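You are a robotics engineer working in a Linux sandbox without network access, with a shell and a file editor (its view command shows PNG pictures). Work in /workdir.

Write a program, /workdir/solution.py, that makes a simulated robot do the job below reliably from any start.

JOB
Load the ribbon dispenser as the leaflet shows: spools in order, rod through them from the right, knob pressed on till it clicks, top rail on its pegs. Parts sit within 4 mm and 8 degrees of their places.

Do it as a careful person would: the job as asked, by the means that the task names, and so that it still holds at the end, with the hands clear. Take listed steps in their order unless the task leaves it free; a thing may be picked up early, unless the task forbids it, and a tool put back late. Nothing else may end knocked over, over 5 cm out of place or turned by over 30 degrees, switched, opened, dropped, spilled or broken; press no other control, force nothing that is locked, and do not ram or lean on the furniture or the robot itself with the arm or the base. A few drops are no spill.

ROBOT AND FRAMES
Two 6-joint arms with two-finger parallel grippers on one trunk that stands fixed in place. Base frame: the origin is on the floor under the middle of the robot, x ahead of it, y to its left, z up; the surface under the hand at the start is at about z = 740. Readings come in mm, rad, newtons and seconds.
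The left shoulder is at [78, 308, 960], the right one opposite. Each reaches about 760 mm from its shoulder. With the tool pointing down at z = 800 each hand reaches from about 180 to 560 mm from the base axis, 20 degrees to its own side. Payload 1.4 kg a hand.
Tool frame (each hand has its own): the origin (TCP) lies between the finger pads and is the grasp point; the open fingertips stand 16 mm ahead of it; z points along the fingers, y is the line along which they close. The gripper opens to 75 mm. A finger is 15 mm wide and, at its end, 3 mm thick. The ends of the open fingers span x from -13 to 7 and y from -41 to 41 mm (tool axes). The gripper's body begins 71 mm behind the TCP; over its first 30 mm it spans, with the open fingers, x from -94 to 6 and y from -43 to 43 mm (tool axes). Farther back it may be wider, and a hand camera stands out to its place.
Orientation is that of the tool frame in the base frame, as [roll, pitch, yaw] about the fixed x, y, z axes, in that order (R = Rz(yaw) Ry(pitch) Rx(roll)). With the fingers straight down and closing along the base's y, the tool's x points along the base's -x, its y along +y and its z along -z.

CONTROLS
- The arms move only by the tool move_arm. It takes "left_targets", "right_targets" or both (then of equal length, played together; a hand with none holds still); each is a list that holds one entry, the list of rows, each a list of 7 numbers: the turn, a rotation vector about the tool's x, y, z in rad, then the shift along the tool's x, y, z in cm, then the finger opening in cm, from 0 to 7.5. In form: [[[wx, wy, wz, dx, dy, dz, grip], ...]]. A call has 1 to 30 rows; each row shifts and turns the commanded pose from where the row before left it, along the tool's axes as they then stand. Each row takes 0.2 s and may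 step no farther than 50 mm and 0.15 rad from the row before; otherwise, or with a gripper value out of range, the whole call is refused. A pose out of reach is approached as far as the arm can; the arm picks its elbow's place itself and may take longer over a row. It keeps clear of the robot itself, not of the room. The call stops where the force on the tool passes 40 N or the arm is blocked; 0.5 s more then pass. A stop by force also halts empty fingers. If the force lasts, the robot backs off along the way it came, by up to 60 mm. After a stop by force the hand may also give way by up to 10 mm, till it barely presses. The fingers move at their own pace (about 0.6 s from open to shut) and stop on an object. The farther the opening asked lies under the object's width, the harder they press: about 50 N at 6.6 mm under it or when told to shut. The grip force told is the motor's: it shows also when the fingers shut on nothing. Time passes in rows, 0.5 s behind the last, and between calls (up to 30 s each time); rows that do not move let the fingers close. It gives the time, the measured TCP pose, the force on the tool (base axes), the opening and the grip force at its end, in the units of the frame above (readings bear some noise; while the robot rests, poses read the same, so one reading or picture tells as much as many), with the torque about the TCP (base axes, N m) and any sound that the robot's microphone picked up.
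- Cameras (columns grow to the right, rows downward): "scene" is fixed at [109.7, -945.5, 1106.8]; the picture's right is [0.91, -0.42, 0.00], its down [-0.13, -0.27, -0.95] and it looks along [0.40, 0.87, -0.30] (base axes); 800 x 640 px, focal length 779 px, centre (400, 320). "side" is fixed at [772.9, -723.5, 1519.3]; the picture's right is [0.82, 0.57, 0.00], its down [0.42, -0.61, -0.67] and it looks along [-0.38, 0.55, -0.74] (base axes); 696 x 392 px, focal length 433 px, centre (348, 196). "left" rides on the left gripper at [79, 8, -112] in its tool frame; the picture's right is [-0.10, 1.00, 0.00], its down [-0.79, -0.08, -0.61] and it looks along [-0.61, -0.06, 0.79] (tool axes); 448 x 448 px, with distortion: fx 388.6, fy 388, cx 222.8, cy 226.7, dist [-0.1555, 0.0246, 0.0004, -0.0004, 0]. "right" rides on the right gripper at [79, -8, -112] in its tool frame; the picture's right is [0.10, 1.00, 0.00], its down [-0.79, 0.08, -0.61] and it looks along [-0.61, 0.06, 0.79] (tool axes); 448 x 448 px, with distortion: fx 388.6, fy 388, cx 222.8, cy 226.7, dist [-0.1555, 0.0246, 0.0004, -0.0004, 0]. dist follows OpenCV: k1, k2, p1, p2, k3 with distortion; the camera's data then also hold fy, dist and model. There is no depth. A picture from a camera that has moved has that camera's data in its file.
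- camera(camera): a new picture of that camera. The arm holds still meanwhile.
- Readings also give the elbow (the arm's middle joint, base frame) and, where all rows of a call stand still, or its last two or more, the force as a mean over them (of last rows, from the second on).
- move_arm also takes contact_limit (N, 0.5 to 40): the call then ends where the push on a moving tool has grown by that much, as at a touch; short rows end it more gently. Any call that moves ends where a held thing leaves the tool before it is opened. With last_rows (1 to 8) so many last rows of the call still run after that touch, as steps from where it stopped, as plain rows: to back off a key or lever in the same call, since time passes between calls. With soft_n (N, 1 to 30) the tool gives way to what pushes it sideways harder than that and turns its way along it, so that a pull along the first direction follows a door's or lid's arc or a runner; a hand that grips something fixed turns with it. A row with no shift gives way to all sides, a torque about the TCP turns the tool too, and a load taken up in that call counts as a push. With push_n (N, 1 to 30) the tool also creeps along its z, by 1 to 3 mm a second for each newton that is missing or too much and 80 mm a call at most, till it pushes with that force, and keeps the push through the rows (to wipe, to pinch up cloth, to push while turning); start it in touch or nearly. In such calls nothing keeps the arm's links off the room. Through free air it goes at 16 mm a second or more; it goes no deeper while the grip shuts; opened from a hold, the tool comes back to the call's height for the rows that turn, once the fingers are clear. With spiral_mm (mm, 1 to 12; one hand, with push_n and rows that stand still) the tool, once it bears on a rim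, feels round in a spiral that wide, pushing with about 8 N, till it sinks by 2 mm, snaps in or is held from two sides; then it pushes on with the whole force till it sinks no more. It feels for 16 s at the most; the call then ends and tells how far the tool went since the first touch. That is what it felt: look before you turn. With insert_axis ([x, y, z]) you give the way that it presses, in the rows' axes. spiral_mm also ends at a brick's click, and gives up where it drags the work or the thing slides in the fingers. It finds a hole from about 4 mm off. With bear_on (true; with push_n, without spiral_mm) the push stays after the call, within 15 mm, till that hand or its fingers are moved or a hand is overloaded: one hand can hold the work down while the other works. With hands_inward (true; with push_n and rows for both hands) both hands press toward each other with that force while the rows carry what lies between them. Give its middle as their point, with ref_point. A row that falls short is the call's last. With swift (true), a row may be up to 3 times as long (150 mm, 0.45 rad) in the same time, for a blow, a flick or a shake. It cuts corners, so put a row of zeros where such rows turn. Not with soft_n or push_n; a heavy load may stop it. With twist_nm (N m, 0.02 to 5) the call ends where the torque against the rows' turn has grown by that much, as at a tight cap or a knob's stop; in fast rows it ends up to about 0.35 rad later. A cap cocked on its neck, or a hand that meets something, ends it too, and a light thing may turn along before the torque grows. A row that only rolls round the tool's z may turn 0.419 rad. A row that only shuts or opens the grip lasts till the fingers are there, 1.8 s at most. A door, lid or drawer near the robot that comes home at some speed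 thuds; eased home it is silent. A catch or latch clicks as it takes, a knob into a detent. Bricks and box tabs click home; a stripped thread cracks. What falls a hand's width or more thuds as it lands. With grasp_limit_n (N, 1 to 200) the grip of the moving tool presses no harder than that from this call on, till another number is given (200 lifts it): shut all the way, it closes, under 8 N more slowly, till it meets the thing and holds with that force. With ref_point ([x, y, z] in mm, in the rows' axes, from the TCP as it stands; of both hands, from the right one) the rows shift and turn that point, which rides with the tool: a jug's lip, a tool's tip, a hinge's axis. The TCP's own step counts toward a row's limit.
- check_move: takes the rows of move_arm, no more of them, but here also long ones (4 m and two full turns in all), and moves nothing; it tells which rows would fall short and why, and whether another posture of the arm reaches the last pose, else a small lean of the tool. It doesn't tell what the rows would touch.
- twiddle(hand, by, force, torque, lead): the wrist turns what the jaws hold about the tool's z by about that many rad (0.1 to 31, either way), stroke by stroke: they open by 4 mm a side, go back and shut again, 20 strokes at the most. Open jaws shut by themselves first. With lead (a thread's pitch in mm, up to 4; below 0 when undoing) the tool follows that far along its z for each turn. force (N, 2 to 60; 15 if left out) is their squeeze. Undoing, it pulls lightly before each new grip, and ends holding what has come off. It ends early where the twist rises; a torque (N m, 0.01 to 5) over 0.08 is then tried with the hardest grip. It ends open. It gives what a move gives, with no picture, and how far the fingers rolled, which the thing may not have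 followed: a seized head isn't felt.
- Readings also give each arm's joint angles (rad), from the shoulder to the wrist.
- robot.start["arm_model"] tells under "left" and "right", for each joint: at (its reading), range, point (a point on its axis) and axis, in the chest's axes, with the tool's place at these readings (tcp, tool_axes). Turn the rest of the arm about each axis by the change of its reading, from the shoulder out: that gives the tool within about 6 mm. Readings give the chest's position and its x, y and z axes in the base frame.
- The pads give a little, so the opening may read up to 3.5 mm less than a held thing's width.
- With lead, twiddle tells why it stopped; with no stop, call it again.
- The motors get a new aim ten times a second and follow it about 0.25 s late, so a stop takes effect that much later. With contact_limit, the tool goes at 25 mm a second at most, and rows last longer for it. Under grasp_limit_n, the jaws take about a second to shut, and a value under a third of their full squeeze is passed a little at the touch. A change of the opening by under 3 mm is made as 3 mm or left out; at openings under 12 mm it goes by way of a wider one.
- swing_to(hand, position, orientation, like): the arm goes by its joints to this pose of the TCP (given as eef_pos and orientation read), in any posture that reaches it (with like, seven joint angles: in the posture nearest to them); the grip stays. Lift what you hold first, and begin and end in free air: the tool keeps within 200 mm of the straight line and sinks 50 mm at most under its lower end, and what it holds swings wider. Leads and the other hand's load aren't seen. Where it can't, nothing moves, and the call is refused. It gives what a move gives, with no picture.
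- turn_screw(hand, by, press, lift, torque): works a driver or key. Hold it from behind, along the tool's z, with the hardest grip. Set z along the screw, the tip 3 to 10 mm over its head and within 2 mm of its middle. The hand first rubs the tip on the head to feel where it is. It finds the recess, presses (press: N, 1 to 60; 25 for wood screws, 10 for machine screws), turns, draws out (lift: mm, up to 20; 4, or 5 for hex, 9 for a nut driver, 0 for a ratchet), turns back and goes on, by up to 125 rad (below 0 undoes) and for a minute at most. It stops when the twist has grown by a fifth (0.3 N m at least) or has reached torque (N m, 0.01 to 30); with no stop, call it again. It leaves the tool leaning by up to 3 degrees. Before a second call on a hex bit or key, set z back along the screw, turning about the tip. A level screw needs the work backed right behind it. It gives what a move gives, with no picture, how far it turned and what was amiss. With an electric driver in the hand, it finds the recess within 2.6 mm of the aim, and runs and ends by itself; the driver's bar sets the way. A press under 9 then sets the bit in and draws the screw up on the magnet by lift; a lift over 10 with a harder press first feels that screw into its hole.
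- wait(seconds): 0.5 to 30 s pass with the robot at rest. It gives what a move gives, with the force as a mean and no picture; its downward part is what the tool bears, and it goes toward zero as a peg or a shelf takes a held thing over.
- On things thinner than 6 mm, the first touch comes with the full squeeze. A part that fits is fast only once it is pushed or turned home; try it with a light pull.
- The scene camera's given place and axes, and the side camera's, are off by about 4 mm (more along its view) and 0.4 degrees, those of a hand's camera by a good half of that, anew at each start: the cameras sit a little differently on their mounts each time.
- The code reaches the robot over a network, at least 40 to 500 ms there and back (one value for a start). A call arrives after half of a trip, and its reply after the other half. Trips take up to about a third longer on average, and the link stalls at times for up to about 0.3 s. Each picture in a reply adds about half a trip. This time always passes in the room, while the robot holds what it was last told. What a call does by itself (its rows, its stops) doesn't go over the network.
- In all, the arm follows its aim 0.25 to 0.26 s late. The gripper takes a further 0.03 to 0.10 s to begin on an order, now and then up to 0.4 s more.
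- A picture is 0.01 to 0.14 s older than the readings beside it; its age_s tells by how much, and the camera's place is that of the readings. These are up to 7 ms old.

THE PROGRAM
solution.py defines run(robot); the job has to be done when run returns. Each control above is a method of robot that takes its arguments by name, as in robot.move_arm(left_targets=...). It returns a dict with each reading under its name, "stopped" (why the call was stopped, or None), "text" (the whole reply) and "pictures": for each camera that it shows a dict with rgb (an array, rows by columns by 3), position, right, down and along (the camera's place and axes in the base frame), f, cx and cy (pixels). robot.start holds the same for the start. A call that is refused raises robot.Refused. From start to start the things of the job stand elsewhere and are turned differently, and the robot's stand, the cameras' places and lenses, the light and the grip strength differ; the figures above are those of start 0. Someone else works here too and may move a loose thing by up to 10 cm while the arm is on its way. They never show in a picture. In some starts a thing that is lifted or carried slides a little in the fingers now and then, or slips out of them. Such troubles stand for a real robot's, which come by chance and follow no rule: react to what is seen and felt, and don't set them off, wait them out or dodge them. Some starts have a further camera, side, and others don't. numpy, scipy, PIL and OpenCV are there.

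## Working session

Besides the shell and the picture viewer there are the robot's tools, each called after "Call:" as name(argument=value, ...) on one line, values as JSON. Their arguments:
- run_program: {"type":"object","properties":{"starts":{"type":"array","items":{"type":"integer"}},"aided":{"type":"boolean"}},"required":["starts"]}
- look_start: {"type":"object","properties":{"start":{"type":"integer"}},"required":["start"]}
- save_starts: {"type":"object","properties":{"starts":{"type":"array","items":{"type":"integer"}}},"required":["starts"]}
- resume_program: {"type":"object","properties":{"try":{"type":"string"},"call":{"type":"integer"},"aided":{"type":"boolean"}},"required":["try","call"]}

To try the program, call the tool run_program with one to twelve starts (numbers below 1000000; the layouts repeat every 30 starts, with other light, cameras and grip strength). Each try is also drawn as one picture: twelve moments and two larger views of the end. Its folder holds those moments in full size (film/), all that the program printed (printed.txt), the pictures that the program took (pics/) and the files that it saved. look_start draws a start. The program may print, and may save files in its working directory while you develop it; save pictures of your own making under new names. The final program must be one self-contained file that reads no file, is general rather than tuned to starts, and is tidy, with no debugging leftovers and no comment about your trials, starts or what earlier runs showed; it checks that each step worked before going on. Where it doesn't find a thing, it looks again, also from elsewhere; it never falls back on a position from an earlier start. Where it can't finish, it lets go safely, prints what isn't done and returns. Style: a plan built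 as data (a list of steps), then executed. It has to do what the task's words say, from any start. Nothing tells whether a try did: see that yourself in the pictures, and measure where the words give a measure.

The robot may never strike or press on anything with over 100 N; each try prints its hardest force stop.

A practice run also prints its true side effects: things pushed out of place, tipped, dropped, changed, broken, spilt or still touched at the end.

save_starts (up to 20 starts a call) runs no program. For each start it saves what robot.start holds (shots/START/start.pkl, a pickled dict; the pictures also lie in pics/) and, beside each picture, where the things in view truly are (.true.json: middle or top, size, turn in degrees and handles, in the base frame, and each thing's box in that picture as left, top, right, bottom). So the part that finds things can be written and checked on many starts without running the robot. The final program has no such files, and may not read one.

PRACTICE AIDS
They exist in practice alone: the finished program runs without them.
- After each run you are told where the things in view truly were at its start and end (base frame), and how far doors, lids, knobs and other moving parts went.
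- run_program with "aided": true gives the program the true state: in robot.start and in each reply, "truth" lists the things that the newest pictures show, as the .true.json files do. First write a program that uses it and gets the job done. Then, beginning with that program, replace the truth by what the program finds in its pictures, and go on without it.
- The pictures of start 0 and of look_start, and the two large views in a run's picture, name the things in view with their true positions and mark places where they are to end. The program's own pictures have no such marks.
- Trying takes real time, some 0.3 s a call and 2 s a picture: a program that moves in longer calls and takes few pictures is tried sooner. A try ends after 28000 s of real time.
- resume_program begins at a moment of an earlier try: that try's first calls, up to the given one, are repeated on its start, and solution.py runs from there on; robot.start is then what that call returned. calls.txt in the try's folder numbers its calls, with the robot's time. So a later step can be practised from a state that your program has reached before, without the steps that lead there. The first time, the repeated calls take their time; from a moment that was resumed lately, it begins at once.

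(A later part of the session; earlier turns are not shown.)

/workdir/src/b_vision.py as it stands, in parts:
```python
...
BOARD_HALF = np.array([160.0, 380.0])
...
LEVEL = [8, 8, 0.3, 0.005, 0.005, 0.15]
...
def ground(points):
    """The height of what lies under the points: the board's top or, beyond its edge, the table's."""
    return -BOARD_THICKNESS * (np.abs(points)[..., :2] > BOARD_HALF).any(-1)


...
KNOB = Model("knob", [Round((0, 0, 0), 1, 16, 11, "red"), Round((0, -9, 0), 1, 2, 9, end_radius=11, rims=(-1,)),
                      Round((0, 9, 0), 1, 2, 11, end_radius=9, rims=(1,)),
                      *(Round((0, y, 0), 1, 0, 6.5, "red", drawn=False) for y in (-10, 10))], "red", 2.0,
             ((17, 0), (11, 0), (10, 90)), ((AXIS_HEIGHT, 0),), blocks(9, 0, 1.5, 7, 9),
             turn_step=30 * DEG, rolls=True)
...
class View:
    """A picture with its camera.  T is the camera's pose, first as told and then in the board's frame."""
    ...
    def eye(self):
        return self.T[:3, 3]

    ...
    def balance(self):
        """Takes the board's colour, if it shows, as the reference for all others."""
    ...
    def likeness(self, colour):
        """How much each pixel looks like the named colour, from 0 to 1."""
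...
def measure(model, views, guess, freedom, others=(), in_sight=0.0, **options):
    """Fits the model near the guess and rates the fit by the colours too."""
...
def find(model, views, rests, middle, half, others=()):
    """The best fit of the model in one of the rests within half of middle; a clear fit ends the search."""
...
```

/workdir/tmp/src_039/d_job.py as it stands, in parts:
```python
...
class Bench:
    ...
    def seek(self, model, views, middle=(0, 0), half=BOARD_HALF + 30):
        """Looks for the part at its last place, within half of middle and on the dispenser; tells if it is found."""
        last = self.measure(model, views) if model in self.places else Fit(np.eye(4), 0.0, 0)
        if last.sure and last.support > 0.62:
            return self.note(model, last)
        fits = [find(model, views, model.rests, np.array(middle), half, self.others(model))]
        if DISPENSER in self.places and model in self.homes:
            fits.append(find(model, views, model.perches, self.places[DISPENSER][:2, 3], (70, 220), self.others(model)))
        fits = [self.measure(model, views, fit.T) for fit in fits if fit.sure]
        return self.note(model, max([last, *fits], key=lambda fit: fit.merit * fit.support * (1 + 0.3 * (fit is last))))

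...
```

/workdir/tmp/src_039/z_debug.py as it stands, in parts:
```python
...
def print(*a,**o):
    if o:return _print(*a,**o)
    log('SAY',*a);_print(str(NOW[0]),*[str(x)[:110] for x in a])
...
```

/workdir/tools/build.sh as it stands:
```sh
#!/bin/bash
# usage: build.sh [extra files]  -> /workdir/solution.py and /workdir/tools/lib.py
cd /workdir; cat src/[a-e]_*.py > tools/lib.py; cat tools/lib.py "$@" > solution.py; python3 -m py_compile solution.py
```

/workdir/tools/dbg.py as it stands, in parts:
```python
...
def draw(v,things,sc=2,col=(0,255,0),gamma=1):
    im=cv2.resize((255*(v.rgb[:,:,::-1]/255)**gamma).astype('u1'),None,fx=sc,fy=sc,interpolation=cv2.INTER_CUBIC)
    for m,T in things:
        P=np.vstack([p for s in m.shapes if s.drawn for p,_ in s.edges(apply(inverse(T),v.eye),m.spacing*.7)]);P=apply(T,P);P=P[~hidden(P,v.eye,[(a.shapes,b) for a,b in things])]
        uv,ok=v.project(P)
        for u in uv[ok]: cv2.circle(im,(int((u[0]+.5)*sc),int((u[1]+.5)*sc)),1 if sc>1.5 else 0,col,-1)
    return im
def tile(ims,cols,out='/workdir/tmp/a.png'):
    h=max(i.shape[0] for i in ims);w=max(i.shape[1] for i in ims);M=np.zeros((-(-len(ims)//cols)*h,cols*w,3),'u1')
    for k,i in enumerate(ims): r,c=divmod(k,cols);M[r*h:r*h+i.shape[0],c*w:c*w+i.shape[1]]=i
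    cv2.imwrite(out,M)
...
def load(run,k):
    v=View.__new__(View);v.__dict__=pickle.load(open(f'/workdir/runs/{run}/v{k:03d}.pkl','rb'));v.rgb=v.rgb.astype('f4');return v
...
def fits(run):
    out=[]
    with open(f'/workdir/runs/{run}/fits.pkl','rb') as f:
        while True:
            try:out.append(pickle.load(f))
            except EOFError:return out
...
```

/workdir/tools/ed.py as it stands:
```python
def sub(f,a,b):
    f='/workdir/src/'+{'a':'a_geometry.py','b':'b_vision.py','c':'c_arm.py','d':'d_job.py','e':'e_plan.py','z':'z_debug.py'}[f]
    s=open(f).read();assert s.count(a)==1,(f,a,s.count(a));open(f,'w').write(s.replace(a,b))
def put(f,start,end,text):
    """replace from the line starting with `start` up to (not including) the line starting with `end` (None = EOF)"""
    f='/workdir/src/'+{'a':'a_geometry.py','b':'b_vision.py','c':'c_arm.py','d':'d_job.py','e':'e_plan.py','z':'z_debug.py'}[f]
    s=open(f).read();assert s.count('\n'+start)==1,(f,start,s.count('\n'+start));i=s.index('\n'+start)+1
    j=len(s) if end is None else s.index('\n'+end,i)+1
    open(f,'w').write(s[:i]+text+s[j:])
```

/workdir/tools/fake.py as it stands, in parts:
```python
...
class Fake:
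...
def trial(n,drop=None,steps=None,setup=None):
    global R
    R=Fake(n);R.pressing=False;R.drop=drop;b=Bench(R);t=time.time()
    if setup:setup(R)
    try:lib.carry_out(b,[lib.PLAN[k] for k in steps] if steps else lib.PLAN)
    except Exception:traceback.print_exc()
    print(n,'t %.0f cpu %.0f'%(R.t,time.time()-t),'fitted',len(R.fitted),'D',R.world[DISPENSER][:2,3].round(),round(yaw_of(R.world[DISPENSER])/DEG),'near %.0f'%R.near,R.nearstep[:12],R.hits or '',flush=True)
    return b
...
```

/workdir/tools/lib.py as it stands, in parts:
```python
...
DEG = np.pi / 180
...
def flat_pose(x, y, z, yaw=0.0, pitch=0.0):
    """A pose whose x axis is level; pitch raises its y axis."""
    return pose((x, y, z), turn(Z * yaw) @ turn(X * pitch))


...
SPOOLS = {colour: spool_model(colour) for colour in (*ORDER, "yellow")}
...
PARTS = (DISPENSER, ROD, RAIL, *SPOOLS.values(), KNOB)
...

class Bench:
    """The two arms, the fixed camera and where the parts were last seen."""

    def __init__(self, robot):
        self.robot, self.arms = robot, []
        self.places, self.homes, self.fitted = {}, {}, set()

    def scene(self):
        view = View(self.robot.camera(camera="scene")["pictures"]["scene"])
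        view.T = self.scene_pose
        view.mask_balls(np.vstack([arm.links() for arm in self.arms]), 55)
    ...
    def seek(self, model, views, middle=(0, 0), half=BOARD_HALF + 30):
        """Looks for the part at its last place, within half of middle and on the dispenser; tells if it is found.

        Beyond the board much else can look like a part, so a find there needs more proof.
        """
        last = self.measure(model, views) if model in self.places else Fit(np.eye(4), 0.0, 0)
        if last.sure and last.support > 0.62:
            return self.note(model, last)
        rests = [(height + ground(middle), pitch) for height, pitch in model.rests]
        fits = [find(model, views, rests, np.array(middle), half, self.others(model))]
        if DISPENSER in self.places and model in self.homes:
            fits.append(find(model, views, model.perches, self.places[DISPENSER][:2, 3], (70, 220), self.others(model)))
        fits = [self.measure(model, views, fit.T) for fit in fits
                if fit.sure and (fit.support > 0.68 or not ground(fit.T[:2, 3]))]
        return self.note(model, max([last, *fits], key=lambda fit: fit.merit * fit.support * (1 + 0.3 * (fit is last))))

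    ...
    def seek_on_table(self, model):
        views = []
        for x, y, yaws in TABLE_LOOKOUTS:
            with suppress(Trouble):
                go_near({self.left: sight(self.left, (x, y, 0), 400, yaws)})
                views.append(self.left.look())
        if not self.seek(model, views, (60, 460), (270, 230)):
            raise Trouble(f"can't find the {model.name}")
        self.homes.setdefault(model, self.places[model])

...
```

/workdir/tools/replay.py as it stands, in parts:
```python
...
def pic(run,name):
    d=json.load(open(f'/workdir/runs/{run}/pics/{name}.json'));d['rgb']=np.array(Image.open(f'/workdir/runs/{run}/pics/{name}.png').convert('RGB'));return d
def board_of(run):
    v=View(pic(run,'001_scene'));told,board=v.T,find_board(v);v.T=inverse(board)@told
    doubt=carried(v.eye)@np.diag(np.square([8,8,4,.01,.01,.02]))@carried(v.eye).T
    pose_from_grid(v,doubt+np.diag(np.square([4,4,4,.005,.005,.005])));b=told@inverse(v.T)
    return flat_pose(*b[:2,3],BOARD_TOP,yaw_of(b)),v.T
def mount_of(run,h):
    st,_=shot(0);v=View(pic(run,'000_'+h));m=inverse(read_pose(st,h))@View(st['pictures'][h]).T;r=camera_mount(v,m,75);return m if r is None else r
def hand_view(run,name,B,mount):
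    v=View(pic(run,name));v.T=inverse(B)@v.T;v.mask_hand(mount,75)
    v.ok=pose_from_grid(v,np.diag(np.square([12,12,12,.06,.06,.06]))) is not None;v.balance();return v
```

```bash
cd /workdir; grep "SAY\|FIND pink\|fit pink" runs/040_start5039/log.txt | cut -c1-160 | sed -n 1,60p; grep "SAY\|FIND white" runs/040_start5011/log.txt | cut -c1-160 | sed -n 1,60p; grep -B5 -m1 -A0 "can't find the pink" runs/040_start5039/log.txt | cut -c1-150; grep -B9 -m1 "can't find the white" runs/040_start5011/log.txt | cut -c1-150
```

```text
22/42   FIND pink spool [ 95.2 167.   27.6] yaw -0.38 pitch -0.00 sup 0.74 merit 0.53
22/42   fit pink spool [-0. -0.  0. -0.  0. -0.] sup 0.74 merit 0.53 n 618
106/321   fit pink spool [-0.2 -0.  -0.1 -0.  -0.   0.5] sup 0.66 merit 0.43 n 174
110/334   fit pink spool [-0.  -0.3 -0.2  0.1  0.  -0.1] sup 0.78 merit 0.47 n 119
114/349 SAY load the pink spool: STAGED pink spool zone 0 at 48 500 yaw 82
142/397   fit pink spool [ 1.3  3.3 -0.   0.   0.   4.8] sup 0.27 merit 0.01 n 617
142/397   FIND pink spool [-95.1 208.2  27.7] yaw 81.63 pitch -0.01 sup 0.24 merit 0.01
142/397   FIND pink spool [-67.9 -28.6  84.5] yaw -26.01 pitch 33.99 sup 0.34 merit 0.05
163/457   fit pink spool [ 1.2  3.5 -0.1  0.   0.   4.4] sup 0.23 merit 0.01 n 886
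163/457   FIND pink spool [-93.7 215.8  27.6] yaw 85.74 pitch 0.03 sup 0.25 merit 0.01
163/457   FIND pink spool [-70.1  66.   84. ] yaw 158.11 pitch 35.53 sup 0.32 merit 0.03
176/514   fit pink spool [-4.3  1.  -0.  -0.   0.   1.4] sup 0.20 merit 0.02 n 45
176/514   FIND pink spool [ 51.4 541.4  19.1] yaw 80.83 pitch -0.86 sup 0.64 merit 0.32
176/514   FIND pink spool [0. 0. 0.] yaw -0.00 pitch 0.00 sup 0.00 merit 0.00
176/514 SAY load the pink spool: can't find the pink spool
204/573   fit pink spool [0.6 3.2 0.  0.  0.  5.9] sup 0.27 merit 0.01 n 620
204/573   FIND pink spool [-91.1 185.8  27.7] yaw 101.64 pitch 1.03 sup 0.24 merit 0.01
204/573   FIND pink spool [-67.9 -38.3  84.8] yaw -43.73 pitch 32.37 sup 0.38 merit 0.04
225/633   fit pink spool [ 0.8  3.8 -0.  -0.  -0.   4.9] sup 0.24 merit 0.01 n 873
225/633   FIND pink spool [ -97.8 -140.8   27.6] yaw 92.89 pitch 0.02 sup 0.25 merit 0.01
225/633   FIND pink spool [-70.   65.4  83.9] yaw 159.10 pitch 35.83 sup 0.31 merit 0.03
238/691   fit pink spool [-3.5  4.9 -0.   0.   0.   1.7] sup 0.20 merit 0.02 n 59
238/691   FIND pink spool [ 52.  541.5  18.4] yaw 81.26 pitch 0.17 sup 0.61 merit 0.30
238/691   FIND pink spool [0. 0. 0.] yaw -0.00 pitch 0.00 sup 0.00 merit 0.00
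238/691 SAY load the pink spool: can't find the pink spool
266/748   fit pink spool [ 1.5  2.2 -0.   0.   0.   3.1] sup 0.26 merit 0.01 n 618
266/748   FIND pink spool [-94.1 208.2  29.1] yaw 83.46 pitch 2.34 sup 0.26 merit 0.01
266/748   FIND pink spool [-72.8 -32.6  84. ] yaw 0.50 pitch 34.00 sup 0.36 merit 0.05
287/807   fit pink spool [ 1.4  2.9 -0.1  0.   0.   4. ] sup 0.24 merit 0.01 n 889
287/807   FIND pink spool [-94.2 214.5  27.6] yaw 85.74 pitch 0.08 sup 0.27 merit 0.01
287/807   FIND pink spool [-67.4  69.5  83.5] yaw 174.37 pitch 35.22 sup 0.30 merit 0.03
300/865   fit pink spool [-3.2  4.  -0.   0.   0.   5.1] sup 0.20 merit 0.02 n 59
300/865   FIND pink spool [ 51.7 540.8  19.3] yaw 81.61 pitch -0.05 sup 0.63 merit 0.31
300/865   FIND pink spool [0. 0. 0.] yaw -0.00 pitch 0.00 sup 0.00 merit 0.00
300/865 SAY load the pink spool: can't find the pink spool
328/922   fit pink spool [ 1.1  2.2 -0.   0.   0.   3.7] sup 0.26 merit 0.01 n 618
328/922   FIND pink spool [-94.7 207.9  27.7] yaw 83.67 pitch -0.02 sup 0.26 merit 0.02
328/922   FIND pink spool [-75.6 -32.   84.6] yaw -14.42 pitch 30.80 sup 0.37 merit 0.05
349/982   fit pink spool [ 0.9  3.5 -0.1  0.   0.   5.5] sup 0.26 merit 0.01 n 887
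349/982   FIND pink spool [ -94.4 -137.8   27.7] yaw 48.67 pitch -0.03 sup 0.23 merit 0.01
349/982   FIND pink spool [-67.6  65.3  86.1] yaw -103.62 pitch 23.21 sup 0.34 merit 0.03
362/1039   fit pink spool [-4.8  0.3 -0.  -0.  -0.   0.4] sup 0.14 merit 0.02 n 43
362/1039   FIND pink spool [ 51.8 540.9  18.9] yaw 81.24 pitch 0.04 sup 0.62 merit 0.31
362/1039   FIND pink spool [0. 0. 0.] yaw -0.00 pitch 0.00 sup 0.00 merit 0.00
362/1039 SAY load the pink spool: can't find the pink spool
369/1063 SAY Not done: load the pink spool; load the green spool; load the white spool; load the blue spool; lay the knob ready; check the spools; push the rod 
22/45   FIND white spool [  5.1 279.   27.6] yaw 0.03 pitch 0.06 sup 0.91 merit 0.66
170/565 SAY load the white spool: STAGED white spool zone 1 at -51 451 yaw 40
198/617   FIND white spool [-192.7 -349.6   15.9] yaw 107.85 pitch 76.63 sup 0.24 merit 0.08
198/617   FIND white spool [ 4.9 15.4 38.1] yaw -161.97 pitch 86.86 sup 0.49 merit 0.17
219/679   FIND white spool [-193.  -349.8   16.4] yaw 113.87 pitch 76.86 sup 0.27 merit 0.09
219/679   FIND white spool [ 4.2 11.7 39.5] yaw -128.04 pitch 81.31 sup 0.43 merit 0.11
232/739   FIND white spool [-212.3  374.6   22.1] yaw -9.01 pitch -0.97 sup 0.23 merit 0.09
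232/739   FIND white spool [0. 0. 0.] yaw -0.00 pitch 0.00 sup 0.00 merit 0.00
232/739 SAY load the white spool: can't find the white spool
260/804   FIND white spool [ 118.1 -164.    27.4] yaw 73.20 pitch -1.61 sup 0.33 merit 0.09
260/804   FIND white spool [20.6 24.4 41.6] yaw 89.83 pitch 8.75 sup 0.53 merit 0.14
281/867   FIND white spool [-193.  -350.2   15.6] yaw 102.14 pitch 77.91 sup 0.27 merit 0.09
281/867   FIND white spool [ 3.   7.  39.4] yaw -117.15 pitch 83.77 sup 0.40 merit 0.10
294/926   FIND white spool [-186.9  371.5   21.1] yaw 151.57 pitch -0.10 sup 0.18 merit 0.06
294/926   FIND white spool [0. 0. 0.] yaw -0.00 pitch 0.00 sup 0.00 merit 0.00
294/926 SAY load the white spool: can't find the white spool
322/989   FIND white spool [-192.9 -349.9   16. ] yaw 109.28 pitch 77.15 sup 0.27 merit 0.09
322/989   FIND white spool [ 6.1 29.4 39.5] yaw -131.42 pitch 84.08 sup 0.45 merit 0.14
343/1052   FIND white spool [-192.4 -348.4   11.5] yaw 111.69 pitch 82.57 sup 0.29 merit 0.11
343/1052   FIND white spool [ 3.9 13.8 38.4] yaw -134.36 pitch 81.55 sup 0.43 merit 0.13
356/1111   FIND white spool [-187.1  373.    18.5] yaw 156.43 pitch 0.45 sup 0.27 merit 0.09
356/1111   FIND white spool [0. 0. 0.] yaw -0.00 pitch 0.00 sup 0.00 merit 0.00
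356/1111 SAY load the white spool: can't find the white spool
384/1174   FIND white spool [ 117.4 -163.1   27.6] yaw 75.32 pitch -0.01 sup 0.32 merit 0.09
384/1174   FIND white spool [ 4.7 15.2 37.5] yaw -121.24 pitch 88.41 sup 0.52 merit 0.19
405/1237   FIND white spool [-192.1 -345.8   11.4] yaw 96.43 pitch 80.73 sup 0.26 merit 0.09
405/1237   FIND white spool [ 3.   9.  39.8] yaw -135.01 pitch 83.05 sup 0.39 merit 0.09
418/1296   FIND white spool [-49.9 453.3  17.9] yaw 41.32 pitch 0.00 sup 0.86 merit 0.30
418/1296   FIND white spool [0. 0. 0.] yaw -0.00 pitch 0.00 sup 0.00 merit 0.00
532/1672 SAY press the knob on: STAGED knob zone 0 at 4 500 yaw 101
173/509  look 46 left False [ 0.1 -0.  -0.1  0.   0.  -0. ] creep 0.1 at [ 57. 426. 214.] grip 75.00
176/514  look 47 left True [ 0.2  0.3  0.5 -0.1 -0.1  0.1] creep 0.1 at [ 90. 331. 216.] grip 75.00
176/514   fit pink spool [-4.3  1.  -0.  -0.   0.   1.4] sup 0.20 merit 0.02 n 45
176/514   FIND pink spool [ 51.4 541.4  19.1] yaw 80.83 pitch -0.86 sup 0.64 merit 0.32
176/514   FIND pink spool [0. 0. 0.] yaw -0.00 pitch 0.00 sup 0.00 merit 0.00
176/514 SAY load the pink spool: can't find the pink spool
219/679   FIND white spool [-193.  -349.8   16.4] yaw 113.87 pitch 76.86 sup 0.27 merit 0.09
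219/679   FIND white spool [ 4.2 11.7 39.5] yaw -128.04 pitch 81.31 sup 0.43 merit 0.11
223/722  look 52 left False [ 0.1  0.1  0.1 -0.  -0.   0. ] creep 0.2 at [-51. 359. 240.] grip 74.90
226/727  look 53 left False [-0.  -0.1 -0.  -0.   0.  -0. ] creep 0.2 at [-49. 437. 241.] grip 74.90
229/733  look 54 left False [ 0.   0.  -0.1 -0.   0.   0. ] creep 0.1 at [ 86. 455. 241.] grip 74.90
232/739  look 55 left True [ 0.2  0.5  0.3 -0.1  0.   0.1] creep 0.4 at [ 91. 330. 215.] grip 74.90
232/739   fit white spool [0. 0. 0. 0. 0. 0.] sup 0.00 merit 0.00 n 0
232/739   FIND white spool [-212.3  374.6   22.1] yaw -9.01 pitch -0.97 sup 0.23 merit 0.09
232/739   FIND white spool [0. 0. 0.] yaw -0.00 pitch 0.00 sup 0.00 merit 0.00
232/739 SAY load the white spool: can't find the white spool
```

```bash
cd /workdir/tools; cat > /tmp/t1.py <<'E'
from dbg import *
ims=[]
for run,ks,m,T in (('040_start5039',range(44,48),SPOOLS['pink'],flat_pose(51.4,541.4,19,81*DEG)),('040_start5011',range(52,56),SPOOLS['white'],flat_pose(-50,453.3,19,41*DEG))):
    for k in ks:
        v=load(run,k);ims.append(np.ascontiguousarray(draw(v,[(m,T)],1)[::-1,::-1]))
        f=measure(m,[v],T,LEVEL);print(run,k,v.on_grid,f.T[:3,3],f.support,f.merit,f.points)
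        L=(255*v.likeness(m.colour)).astype('u1');ims.append(cv2.cvtColor(L,8)[::-1,::-1])
tile(ims,4)
E
PYTHONPATH=.:$PYTHONPATH python /tmp/t1.py
```

```text
040_start5039 44 False [ 51.92 540.29  18.99] 0.5304878048780488 0.2051851823720184 164
040_start5039 45 False [ 51.26 541.21  18.99] 0.6060606060606061 0.24384252610485466 198
040_start5039 46 False [ 51.47 541.96  18.99] 0.6666666666666666 0.3486952529899943 198
040_start5039 47 True [ 51.4 541.4  19. ] 0.0 0.0 0
040_start5011 52 False [-51.2  452.96  18.99] 0.8061224489795918 0.3318924847168665 196
040_start5011 53 False [-50.83 452.01  18.98] 0.7987421383647799 0.1673571815554636 159
040_start5011 54 False [-50.  453.3  19. ] 0.0 0.0 0
040_start5011 55 True [-50.  453.3  19. ] 0.0 0.0 0
```

View /workdir/tmp/a.png

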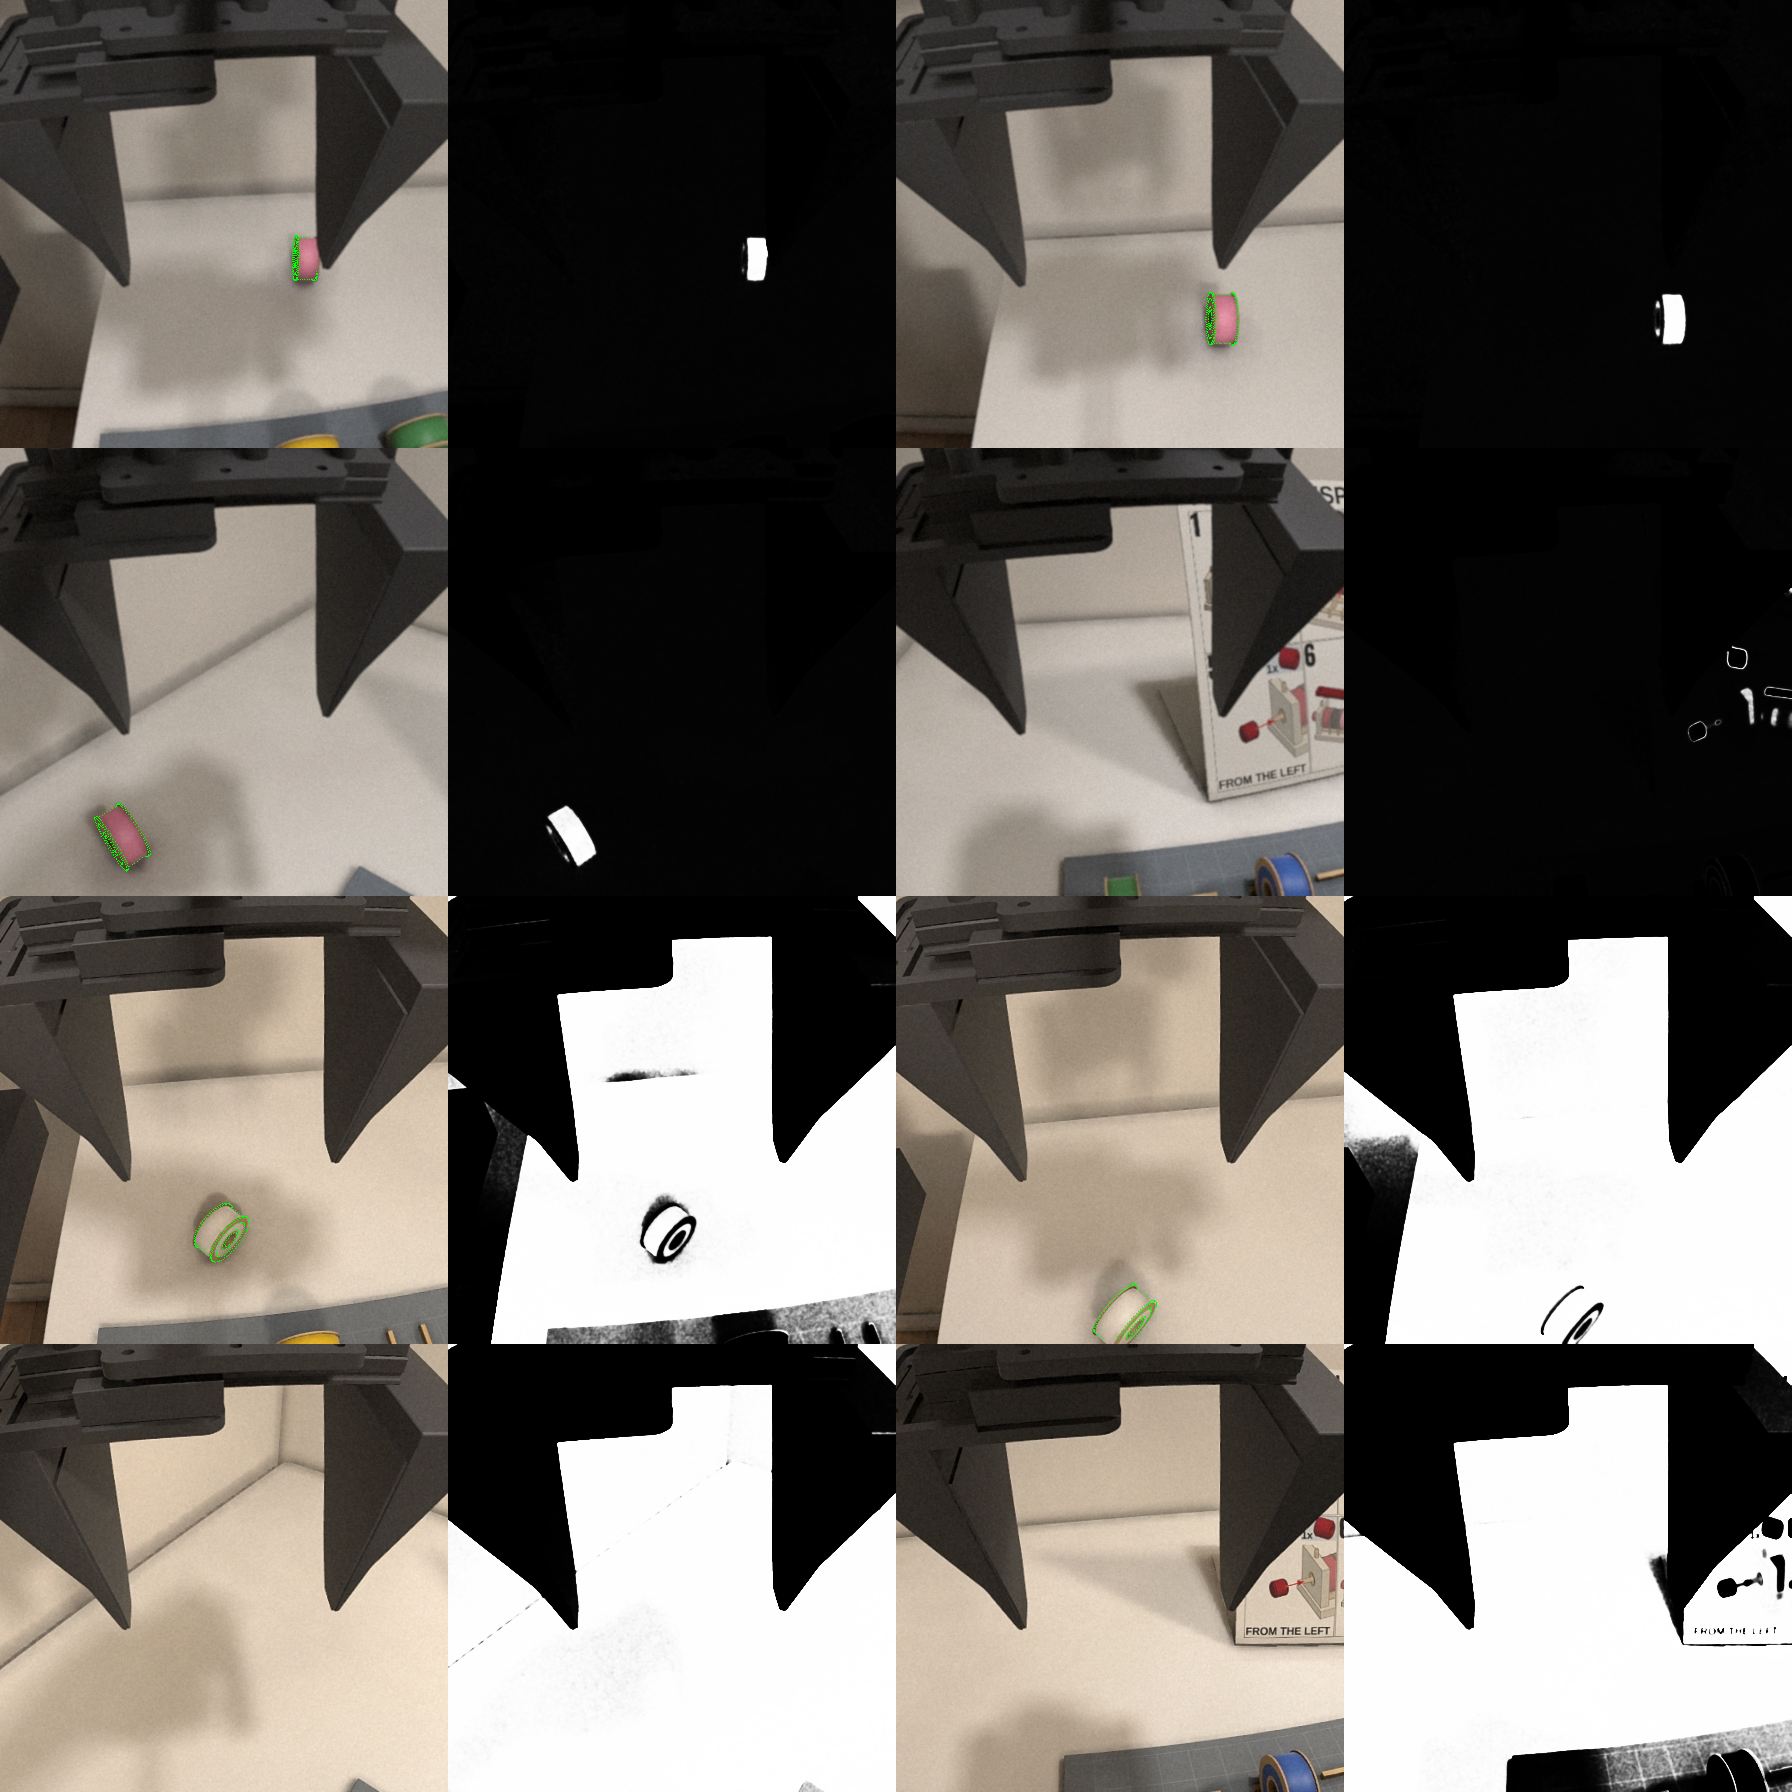

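```bash
cd /workdir/tools; cat > /tmp/t1.py <<'E'
from dbg import *
import re
# all table searches in run 040
for d in sorted(glob.glob('/workdir/runs/040_*')):
    run=d.split('/')[-1];seen=set()
    for n,vs,T,s,m in fits(run):
        if len(vs) in(3,4) and vs==list(range(vs[0],vs[0]+len(vs))) and load(run,vs[1]).tag=='left' and load(run,vs[1]).eye[1]>300 and (n,vs[0]) not in seen:
            seen.add((n,vs[0]))
            if len([1 for a,b in seen if a==n])>3:continue
            views=[load(run,k) for k in vs];M={m.name:m for m in PARTS}
            for mm in {M[n],SPOOLS['white']}:
                t=time.time();f=find(mm,views,[(h-6,p) for h,p in mm.rests],np.array((90,460)),(235,230))
                print(run,vs[0],mm.name,'*' if mm is M[n] else ' ',f.T[:3,3].round(),'sup %.2f merit %.2f'%(f.support,f.merit),f.sure,'%.0fs'%(time.time()-t),flush=True)
E
PYTHONPATH=.:$PYTHONPATH timeout 570 python /tmp/t1.py
```

```text
040_start5010 40 white spool   [259. 419.   8.] sup 0.37 merit 0.10 False 6s
040_start5010 40 black spool * [262. 395.  21.] sup 0.72 merit 0.50 True 1s
040_start5010 98 white spool   [104. 249.  19.] sup 0.85 merit 0.09 True 5s
040_start5010 98 knob * [ 22. 502.   8.] sup 0.81 merit 0.71 True 0s
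040_start5011 52 white spool * [-51. 452.  20.] sup 0.78 merit 0.27 True 6s
040_start5011 74 white spool * [-50. 452.  20.] sup 0.81 merit 0.27 True 6s
040_start5011 96 white spool * [-51. 451.  20.] sup 0.80 merit 0.25 True 6s
040_start5011 164 white spool   [ 22. 358.  19.] sup 0.47 merit 0.09 False 5s
040_start5011 164 knob * [ -3. 571.   5.] sup 0.82 merit 0.70 True 1s
040_start5013 49 white spool * [ 39. 529.  15.] sup 0.88 merit 0.31 True 6s
040_start5013 94 white spool   [ 98. 259.  19.] sup 0.29 merit 0.08 False 5s
040_start5013 94 knob * [-116.  480.    8.] sup 0.73 merit 0.59 True 0s
040_start5014 40 white spool   [201. 399.  20.] sup 0.40 merit 0.11 False 6s
040_start5014 40 black spool * [220. 378.  19.] sup 0.89 merit 0.63 True 1s
040_start5014 97 white spool   [100. 259.  19.] sup 0.38 merit 0.10 False 5s
040_start5014 97 knob * [-18. 618.   9.] sup 0.84 merit 0.69 True 1s
040_start5017 48 white spool   [ 32. 349.  18.] sup 0.47 merit 0.10 False 5s
040_start5017 48 green spool * [-71. 528.  23.] sup 0.79 merit 0.53 True 1s
040_start5020 33 red spool * [ 14. 543.  17.] sup 0.76 merit 0.40 True 1s
040_start5020 33 white spool   [ 35. 349.  21.] sup 0.47 merit 0.11 False 5s
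040_start5020 94 white spool   [ 30. 354.  19.] sup 0.39 merit 0.07 False 5s
040_start5020 94 knob * [-45. 475.   3.] sup 0.75 merit 0.67 True 1s
040_start5024 41 white spool   [ 38. 350.  21.] sup 0.46 merit 0.10 False 5s
040_start5024 41 pink spool * [315. 236.  18.] sup 0.37 merit 0.02 False 1s
040_start5024 63 white spool   [ 99. 364.  19.] sup 0.62 merit 0.10 False 5s
040_start5024 63 pink spool * [314. 232.  21.] sup 0.27 merit 0.01 False 1s
040_start5024 85 white spool   [114. 364.  22.] sup 0.54 merit 0.10 False 5s
040_start5024 85 pink spool * [312. 232.  21.] sup 0.30 merit 0.01 False 1s
040_start5026 40 white spool   [-29. 430.  23.] sup 0.30 merit 0.09 False 5s
040_start5026 40 black spool * [-33. 455.  18.] sup 0.80 merit 0.68 True 1s
040_start5026 97 white spool   [104. 247.  19.] sup 0.23 merit 0.06 False 5s
040_start5026 97 knob * [ 40. 539.   7.] sup 0.83 merit 0.68 True 1s
040_start5028 44 white spool   [ 36. 349.  19.] sup 0.43 merit 0.09 False 5s
040_start5028 44 pink spool * [  1. 529.  19.] sup 0.73 merit 0.37 True 1s
040_start5028 97 white spool   [105. 249.  19.] sup 0.60 merit 0.08 False 5s
040_start5028 97 knob * [ 42. 574.   5.] sup 0.81 merit 0.64 True 1s
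040_start5032 40 white spool   [ 22. 532.  19.] sup 0.42 merit 0.12 False 6s
040_start5032 40 black spool * [ 42. 535.  17.] sup 0.82 merit 0.61 True 1s
040_start5032 97 white spool   [ 76. 331.  19.] sup 0.36 merit 0.07 False 5s
040_start5032 97 knob * [  5. 514.   8.] sup 0.85 merit 0.68 True 0s
040_start5036 44 white spool   [102. 365.  19.] sup 0.54 merit 0.09 False 5s
040_start5036 44 pink spool * [ -1. 470.  18.] sup 0.76 merit 0.44 True 1s
040_start5036 97 white spool   [ 77. 331.  19.] sup 0.35 merit 0.07 False 5s
040_start5036 97 knob * [ 50. 532.   4.] sup 0.77 merit 0.65 True 1s
040_start5039 44 white spool   [304. 217.  19.] sup 0.72 merit 0.09 True 5s
040_start5039 44 pink spool * [ 51. 542.  19.] sup 0.61 merit 0.32 True 2s
040_start5039 66 white spool   [295. 219.  19.] sup 0.67 merit 0.08 True 5s
040_start5039 66 pink spool * [ 52. 541.  18.] sup 0.61 merit 0.30 True 2s
040_start5039 88 white spool   [311. 216.  20.] sup 0.70 merit 0.09 True 5s
040_start5039 88 pink spool * [ 52. 541.  19.] sup 0.63 merit 0.31 True 2s
```

```bash
cd /workdir; cat tools/replay.py; cat runs/039_start4044/printed.txt | head -20; grep -h "FIND white" runs/03[5-9]*/log.txt runs/040*/log.txt 2>/dev/null | awk '{ if ($(NF-2)>0.5) print }' | sed 's/.*spool//' | tr -d '[]' | awk '{ if ($1>160||$1<-160||$2>380||$2<-380) print }' | head -20
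```

```text
"""helpers to rebuild Views from the pics/ of a clean run"""
from dbg import *
from PIL import Image
def pic(run,name):
    d=json.load(open(f'/workdir/runs/{run}/pics/{name}.json'));d['rgb']=np.array(Image.open(f'/workdir/runs/{run}/pics/{name}.png').convert('RGB'));return d
def board_of(run):
    v=View(pic(run,'001_scene'));told,board=v.T,find_board(v);v.T=inverse(board)@told
    doubt=carried(v.eye)@np.diag(np.square([8,8,4,.01,.01,.02]))@carried(v.eye).T
    pose_from_grid(v,doubt+np.diag(np.square([4,4,4,.005,.005,.005])));b=told@inverse(v.T)
    return flat_pose(*b[:2,3],BOARD_TOP,yaw_of(b)),v.T
def mount_of(run,h):
    st,_=shot(0);v=View(pic(run,'000_'+h));m=inverse(read_pose(st,h))@View(st['pictures'][h]).T;r=camera_mount(v,m,75);return m if r is None else r
def hand_view(run,name,B,mount):
    v=View(pic(run,name));v.T=inverse(B)@v.T;v.mask_hand(mount,75)
    v.ok=pose_from_grid(v,np.diag(np.square([12,12,12,.06,.06,.06]))) is not None;v.balance();return v
load the white spool: stopped in row 7 (left hand): the held thing left the tool; the commanded pose is now the measured one
load the white spool: can't find the white spool
load the white spool: the white spool isn't where it was seen
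load the white spool: the white spool isn't where it was seen
load the white spool: the white spool isn't where it was seen
Not done: load the white spool; load the blue spool; lay the knob ready; check the spools; push the rod through; press the knob on; centre the rod; put the rail on its pegs; check the whole
 -49.9 453.3  17.9 yaw 41.32 pitch 0.00 sup 0.86 merit 0.30
  39.2 528.7  15.1 yaw 103.04 pitch -0.02 sup 0.89 merit 0.31
```

```bash
cd /workdir/tools; ls ../runs/039_start4044/pics/*.png | sed 's/.*\///' | tr '\n' ' '; ls /tmp/*.py ../tmp/*.py; grep -l 4044 /tmp/*.py ../tmp/*.py *.py
```

```text
000_left.png 000_right.png 000_scene.png 000_side.png 001_scene.png 005_left.png 007_right.png 011_left.png 013_right.png 017_left.png 019_right.png 023_left.png 025_right.png 026_scene.png 031_right.png 035_right.png 044_right.png 057_right.png 061_right.png 066_right.png 077_right.png 082_left.png 087_left.png 092_left.png 106_left.png 109_left.png 114_left.png 119_left.png 131_left.png 134_left.png 139_left.png 143_left.png 155_left.png 159_left.png 164_left.png 169_left.png 180_left.png 184_left.png 188_left.png 201_left.png 203_right.png 207_left.png 209_right.png 212_left.png 214_right.png 217_left.png 219_right.png 220_scene.png 224_left.png 226_right.png 229_left.png 231_right.png 234_left.png 236_right.png 239_left.png 241_right.png 242_scene.png 253_left.png 255_right.png 258_left.png 260_right.png 264_left.png 266_right.png 269_left.png 271_right.png 272_scene.png 277_left.png 287_left.png 289_right.png 293_left.png 295_right.png 298_left.png 300_right.png 303_left.png 305_right.png 306_scene.png 310_left.png 321_left.png 323_right.png 326_left.png 328_right.png 331_left.png 333_right.png 337_left.png 339_right.png 340_scene.png 344_left.png ../tmp/b1.py
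../tmp/b2.py
../tmp/e1.py
../tmp/e2.py
../tmp/exp1.py
../tmp/exp2.py
../tmp/exp3.py
../tmp/exp4.py
../tmp/exp5.py
../tmp/exp6.py
../tmp/exp7.py
../tmp/exp8.py
../tmp/exp9.py
../tmp/k1.py
../tmp/k2.py
../tmp/k3.py
../tmp/k4.py
../tmp/k5.py
../tmp/r1.py
../tmp/resume.py
../tmp/s1.py
../tmp/solution_033_clean.py
../tmp/solution_033_debug.py
../tmp/solution_038_clean.py
../tmp/stage.py
../tmp/stage_table.py
../tmp/t1.py
../tmp/t2.py
../tmp/t3.py
../tmp/t4.py
../tmp/t5.py
../tmp/v1.py
/tmp/e1.py
/tmp/l1.py
/tmp/l2.py
/tmp/l3.py
/tmp/l4.py
/tmp/l5.py
/tmp/l6.py
/tmp/l7.py
/tmp/l8.py
/tmp/t.py
/tmp/t1.py
/tmp/t2.py
/tmp/t3.py
/tmp/t4.py
/tmp/t5.py
/tmp/t6.py
/tmp/t7.py
/tmp/t8.py
/tmp/v1.py
/tmp/v2.py
/tmp/v3.py
/tmp/v4.py
/tmp/v5.py
/tmp/v6.py
/tmp/v7.py
/tmp/v8.py
/tmp/l6.py
```

```bash
cd /workdir/tools; cat /tmp/l6.py; cat > /tmp/t2.py <<'E'
from replay import *
run='039_start4044';B,S=board_of(run);M={h:mount_of(run,h) for h in('left','right')}
for names,sc in (('253_left 255_right 258_left 260_right 264_left 266_right 269_left 271_right','272_scene'),('287_left 289_right 293_left 295_right 298_left 300_right 303_left 305_right','306_scene'),('321_left 323_right 326_left 328_right 331_left 333_right 337_left 339_right','340_scene')):
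    vs=[hand_view(run,n,B,M[n.split('_')[1]]) for n in names.split()]
    v=View(pic(run,sc));v.T=S;v.balance()
    for extra in ([],[v]):
        m=SPOOLS['white'];f=find(m,vs+extra,m.rests,np.zeros(2),BOARD_HALF+30);print(f.T[:3,3],f.support,f.merit,f.sure,f.points)
E
PYTHONPATH=.:$PYTHONPATH timeout 570 python /tmp/t2.py
```

```text
from replay import *
run='039_start4044';B,S=board_of(run);M={h:mount_of(run,h) for h in('left','right')}
names='253_left 255_right 258_left 260_right 264_left 266_right 269_left 271_right'.split()
V=[hand_view(run,n,B,M[n[4:]]) for n in names];print([v.ok for v in V])
D=find(DISPENSER,V,DISPENSER.rests,np.zeros(2),BOARD_HALF);print(D.T[:3,3],D.support)
others=[(DISPENSER.shapes,D.T)]+[(s.shapes,D.T@pose((0,*SEATS[s]))) for s in LOAD[:4]]
for c in('blue','yellow'):
    f=find(SPOOLS[c],V,SPOOLS[c].rests,np.zeros(2),BOARD_HALF+30,others);others.append((SPOOLS[c].shapes,f.T));print(c,f.T[:3,3],f.support,f.merit,f.points)
m=SPOOLS['white']
for r in m.rests:
    f=find(m,V,[r],np.zeros(2),BOARD_HALF+30,others);print(r,f.T[:3,3],yaw_of(f.T)/DEG,pitch_of(f.T[:3,1])/DEG,f.support,f.merit,f.points,f.sure)
    if f.sure:tile([draw(v,[(m,f.T)],1) for v in V],4)
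[-174.56 -286.26   27.59] 0.6058823529411764 0.26788385750292365 True 170
[-48.69 -24.23  25.48] 0.4340309372156506 0.13309433419431912 False 1099
[-175.4  -285.65   27.59] 0.6506024096385542 0.287297551199678 True 166
[-36.06  11.09  23.56] 0.4465682015638575 0.12566542377778983 False 1151
[-180.72 -278.42   25.51] 0.7048192771084337 0.29530510145866706 True 166
[-48.12 -28.45  27.67] 0.4283071230342276 0.131245391241641 False 1081
```

```bash
cd /workdir/tools; PYTHONPATH=.:$PYTHONPATH python - <<'E'
from ed import *
sub('d','''        """Looks for the part at its last place, within half of middle and on the dispenser; tells if it is found.

        Beyond the board much else can look like a part, so a find there needs more proof.
        """
''','''        """Looks for the part at its last place, within half of middle and on the dispenser; tells if it is found."""
''')
sub('d','''        fits = [self.measure(model, views, fit.T) for fit in fits
                if fit.sure and (fit.support > 0.68 or not ground(fit.T[:2, 3]))]
''','''        fits = [self.measure(model, views, fit.T) for fit in fits if fit.sure and fit.merit > merit_needed(fit.T)]
''')
sub('d','''

class Bench:''','''

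def merit_needed(T):
    """Beyond the board much else can look like a part, most of all the table's front edge."""
    return 0.35 if T[0, 3] < -BOARD_HALF[0] else 0.18 if ground(T[:2, 3]) else 0.0


class Bench:''')
sub('d',"(60, 460), (270, 230)","(90, 460), (235, 230)")
E
cd ..; tools/build.sh; cat tools/fake_drop.py tools/fake_table.py
```

```text
import fake,lib
from fake import *
rng=np.random.default_rng(int(sys.argv[1]))
for it in range(int(sys.argv[2])):
    n=int(rng.integers(30));m=[SPOOLS[ORDER[rng.integers(6)]],SPOOLS[ORDER[rng.integers(6)]],ROD,KNOB,RAIL][it%5]
    F=Fake(n);h,p=m.rests[1+rng.integers(len(m.rests)-1)]
    if p==90:p*=rng.choice([-1,1])
    things=[(o.shapes,W) for o,W in F.world.items() if o is not m and o is not DISPENSER]+[(o.holder,flat_pose(*W[:2,3],0)) for o,W in F.world.items()]
    b=Bench(F);fake.R=F;fake.bearings(b);b.places=dict(F.world);b.homes=dict(F.world)
    things+=[(DISPENSER.shapes,F.world[DISPENSER] if workable(b,F.world[DISPENSER]) else work_place(b))];tree=cKDTree(points_on(things))
    while True:
        T=flat_pose(*(F.world[m][:2,3]+rng.normal(size=2)*55),h,rng.uniform(-np.pi,np.pi)*(1 if m.rolls and m is not ROD else .3),p*DEG);P=apply(T,points_on([(m.shapes,np.eye(4))]))
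        if tree.query(P)[0].min()>4 and (abs(T[:2,3])<BOARD_HALF).all():break
    print(m.name,T[:3,3].round(),'yaw %.0f pitch %d'%(yaw_of(T)/DEG,p),end=' :: ');lib.say=lambda *a:print('|',*[x[-60:] for x in a],end=' ') if 'left the tool' not in a[0] else 0
    trial(n,(m,T))
"""fake_table.py seed count: mock runs in which a spool or the knob ends on the table beyond the board"""
import fake,lib
from fake import *
rng=np.random.default_rng(int(sys.argv[1]))
for it in range(int(sys.argv[2])):
    n=int(rng.integers(30));m=[KNOB,SPOOLS[ORDER[rng.integers(6)]]][it%2];zone=(0,0,1,2)[it//2%4];h,p=m.rests[1 if rng.random()<.8 else 2];r=11 if m is KNOB else 25
    x,y,yaw={0:(rng.uniform(-170,200),670-r-rng.uniform(4,40),np.pi/2+rng.normal()*.4),1:(rng.uniform(-170,200),rng.uniform(420,600),rng.uniform(0,3.14)),2:(rng.uniform(200,330),rng.uniform(260,450),rng.normal()*.5)}[zone]
    T=flat_pose(x,y,h-6,yaw+np.pi*rng.integers(2),p*DEG)
    print(zone,m.name,T[:3,3].round(),'yaw %.0f pitch %d'%(yaw_of(T)/DEG,p),end=' :: ')
    said=[];lib.print=lambda *a:said.append(' '.join(a)[-48:])
    trial(n,(m,T));print('     ',*dict.fromkeys(said[1:-1]),sep=' | ') if len(said)>1 else 0
```

```bash
cd /workdir/tools; cat > fake_knob.py <<'E'
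"""fake_knob.py layouts...: the knob ends reversed in its holder"""
import fake,lib
from fake import *
for n in map(int,sys.argv[1:]):
    T=Fake(n).world[KNOB]@flat_pose(0,0,0,np.pi);said=[];lib.print=lambda *a:said.append(' '.join(a)[-48:])
    trial(n,(KNOB,T));print('     ',*dict.fromkeys(said[1:-1]),sep=' | ') if len(said)>1 else 0
E
export PYTHONPATH=.:$PYTHONPATH; (python fake_knob.py $(seq 0 14) > /tmp/f1.txt 2>&1 & python fake_knob.py $(seq 15 29) > /tmp/f2.txt 2>&1; wait); cut -c1-260 /tmp/f1.txt /tmp/f2.txt
```

```text
0 t 715 cpu 40 fitted 9 D [-25.  75.] 0 near 8 press the kn 
     
1 t 720 cpu 22 fitted 9 D [-10.  60.] 0 near 38 push the rod 
     
2 t 682 cpu 16 fitted 9 D [ 5. 15.] 0 near 38 press the kn {('find the parts', 'right', 'BODY'): -9}
     
3 t 691 cpu 16 fitted 9 D [-100.  -15.] 0 near 38 press the kn 
     
4 t 719 cpu 18 fitted 9 D [-10. -45.] 0 near 38 press the kn 
     
5 t 696 cpu 21 fitted 9 D [-10.  60.] 0 near 38 push the rod 
     
6 t 716 cpu 18 fitted 9 D [-25. -30.] 0 near 38 press the kn 
     
7 t 723 cpu 18 fitted 9 D [-70.  45.] 0 near 38 press the kn 
     
8 t 748 cpu 21 fitted 9 D [-100.  -15.] 0 near 38 press the kn 
     
9 t 715 cpu 29 fitted 9 D [-100.   60.] 0 near 38 push the rod {('find the parts', 'left', 'WALL'): 13, ('press the knob on', 'left', 'dispenser'): 10}
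     
10 t 691 cpu 17 fitted 9 D [-25. -30.] 0 near 38 press the kn 
     
11 t 688 cpu 17 fitted 9 D [-25. -30.] 0 near 38 press the kn 
     
12 t 686 cpu 16 fitted 9 D [-100.  -15.] 0 near 38 press the kn 
     
13 t 713 cpu 34 fitted 9 D [-85.  60.] 0 near 38 press the kn {('find the parts', 'left', 'WALL'): 1}
     
14 t 685 cpu 16 fitted 9 D [-10. -30.] 0 near 38 press the kn 
     
15 t 718 cpu 19 fitted 9 D [-10. -45.] 0 near 38 press the kn 
     
16 t 718 cpu 34 fitted 9 D [-25.  75.] 0 near 38 press the kn 
     
17 t 699 cpu 16 fitted 9 D [-10. -45.] 0 near 38 press the kn 
     
18 t 715 cpu 17 fitted 9 D [-10.  30.] 0 near 38 press the kn 
     
19 t 682 cpu 16 fitted 9 D [-10.  15.] 0 near 38 press the kn 
     
20 t 686 cpu 16 fitted 9 D [-10.  60.] 0 near 38 push the rod 
     
21 t 697 cpu 16 fitted 9 D [-55. -15.] 0 near 38 press the kn 
     
22 t 710 cpu 19 fitted 9 D [-25.  45.] 0 near 38 press the kn 
     
23 t 630 cpu 30 fitted 9 D [ 35. -45.] 0 near 38 push the rod 
24 t 715 cpu 19 fitted 9 D [-70. -15.] 0 near 38 push the rod 
     
25 t 718 cpu 19 fitted 9 D [-10.  30.] 0 near 38 press the kn 
     
26 t 717 cpu 20 fitted 9 D [ 5. -0.] 0 near 38 push the rod 
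     
27 t 684 cpu 17 fitted 9 D [-10.  45.] 0 near 38 press the kn 
     
28 t 716 cpu 19 fitted 9 D [-10. -30.] 0 near 38 push the rod 
     
29 t 711 cpu 17 fitted 9 D [-55. -15.] 0 near 38 press the kn 
     
```

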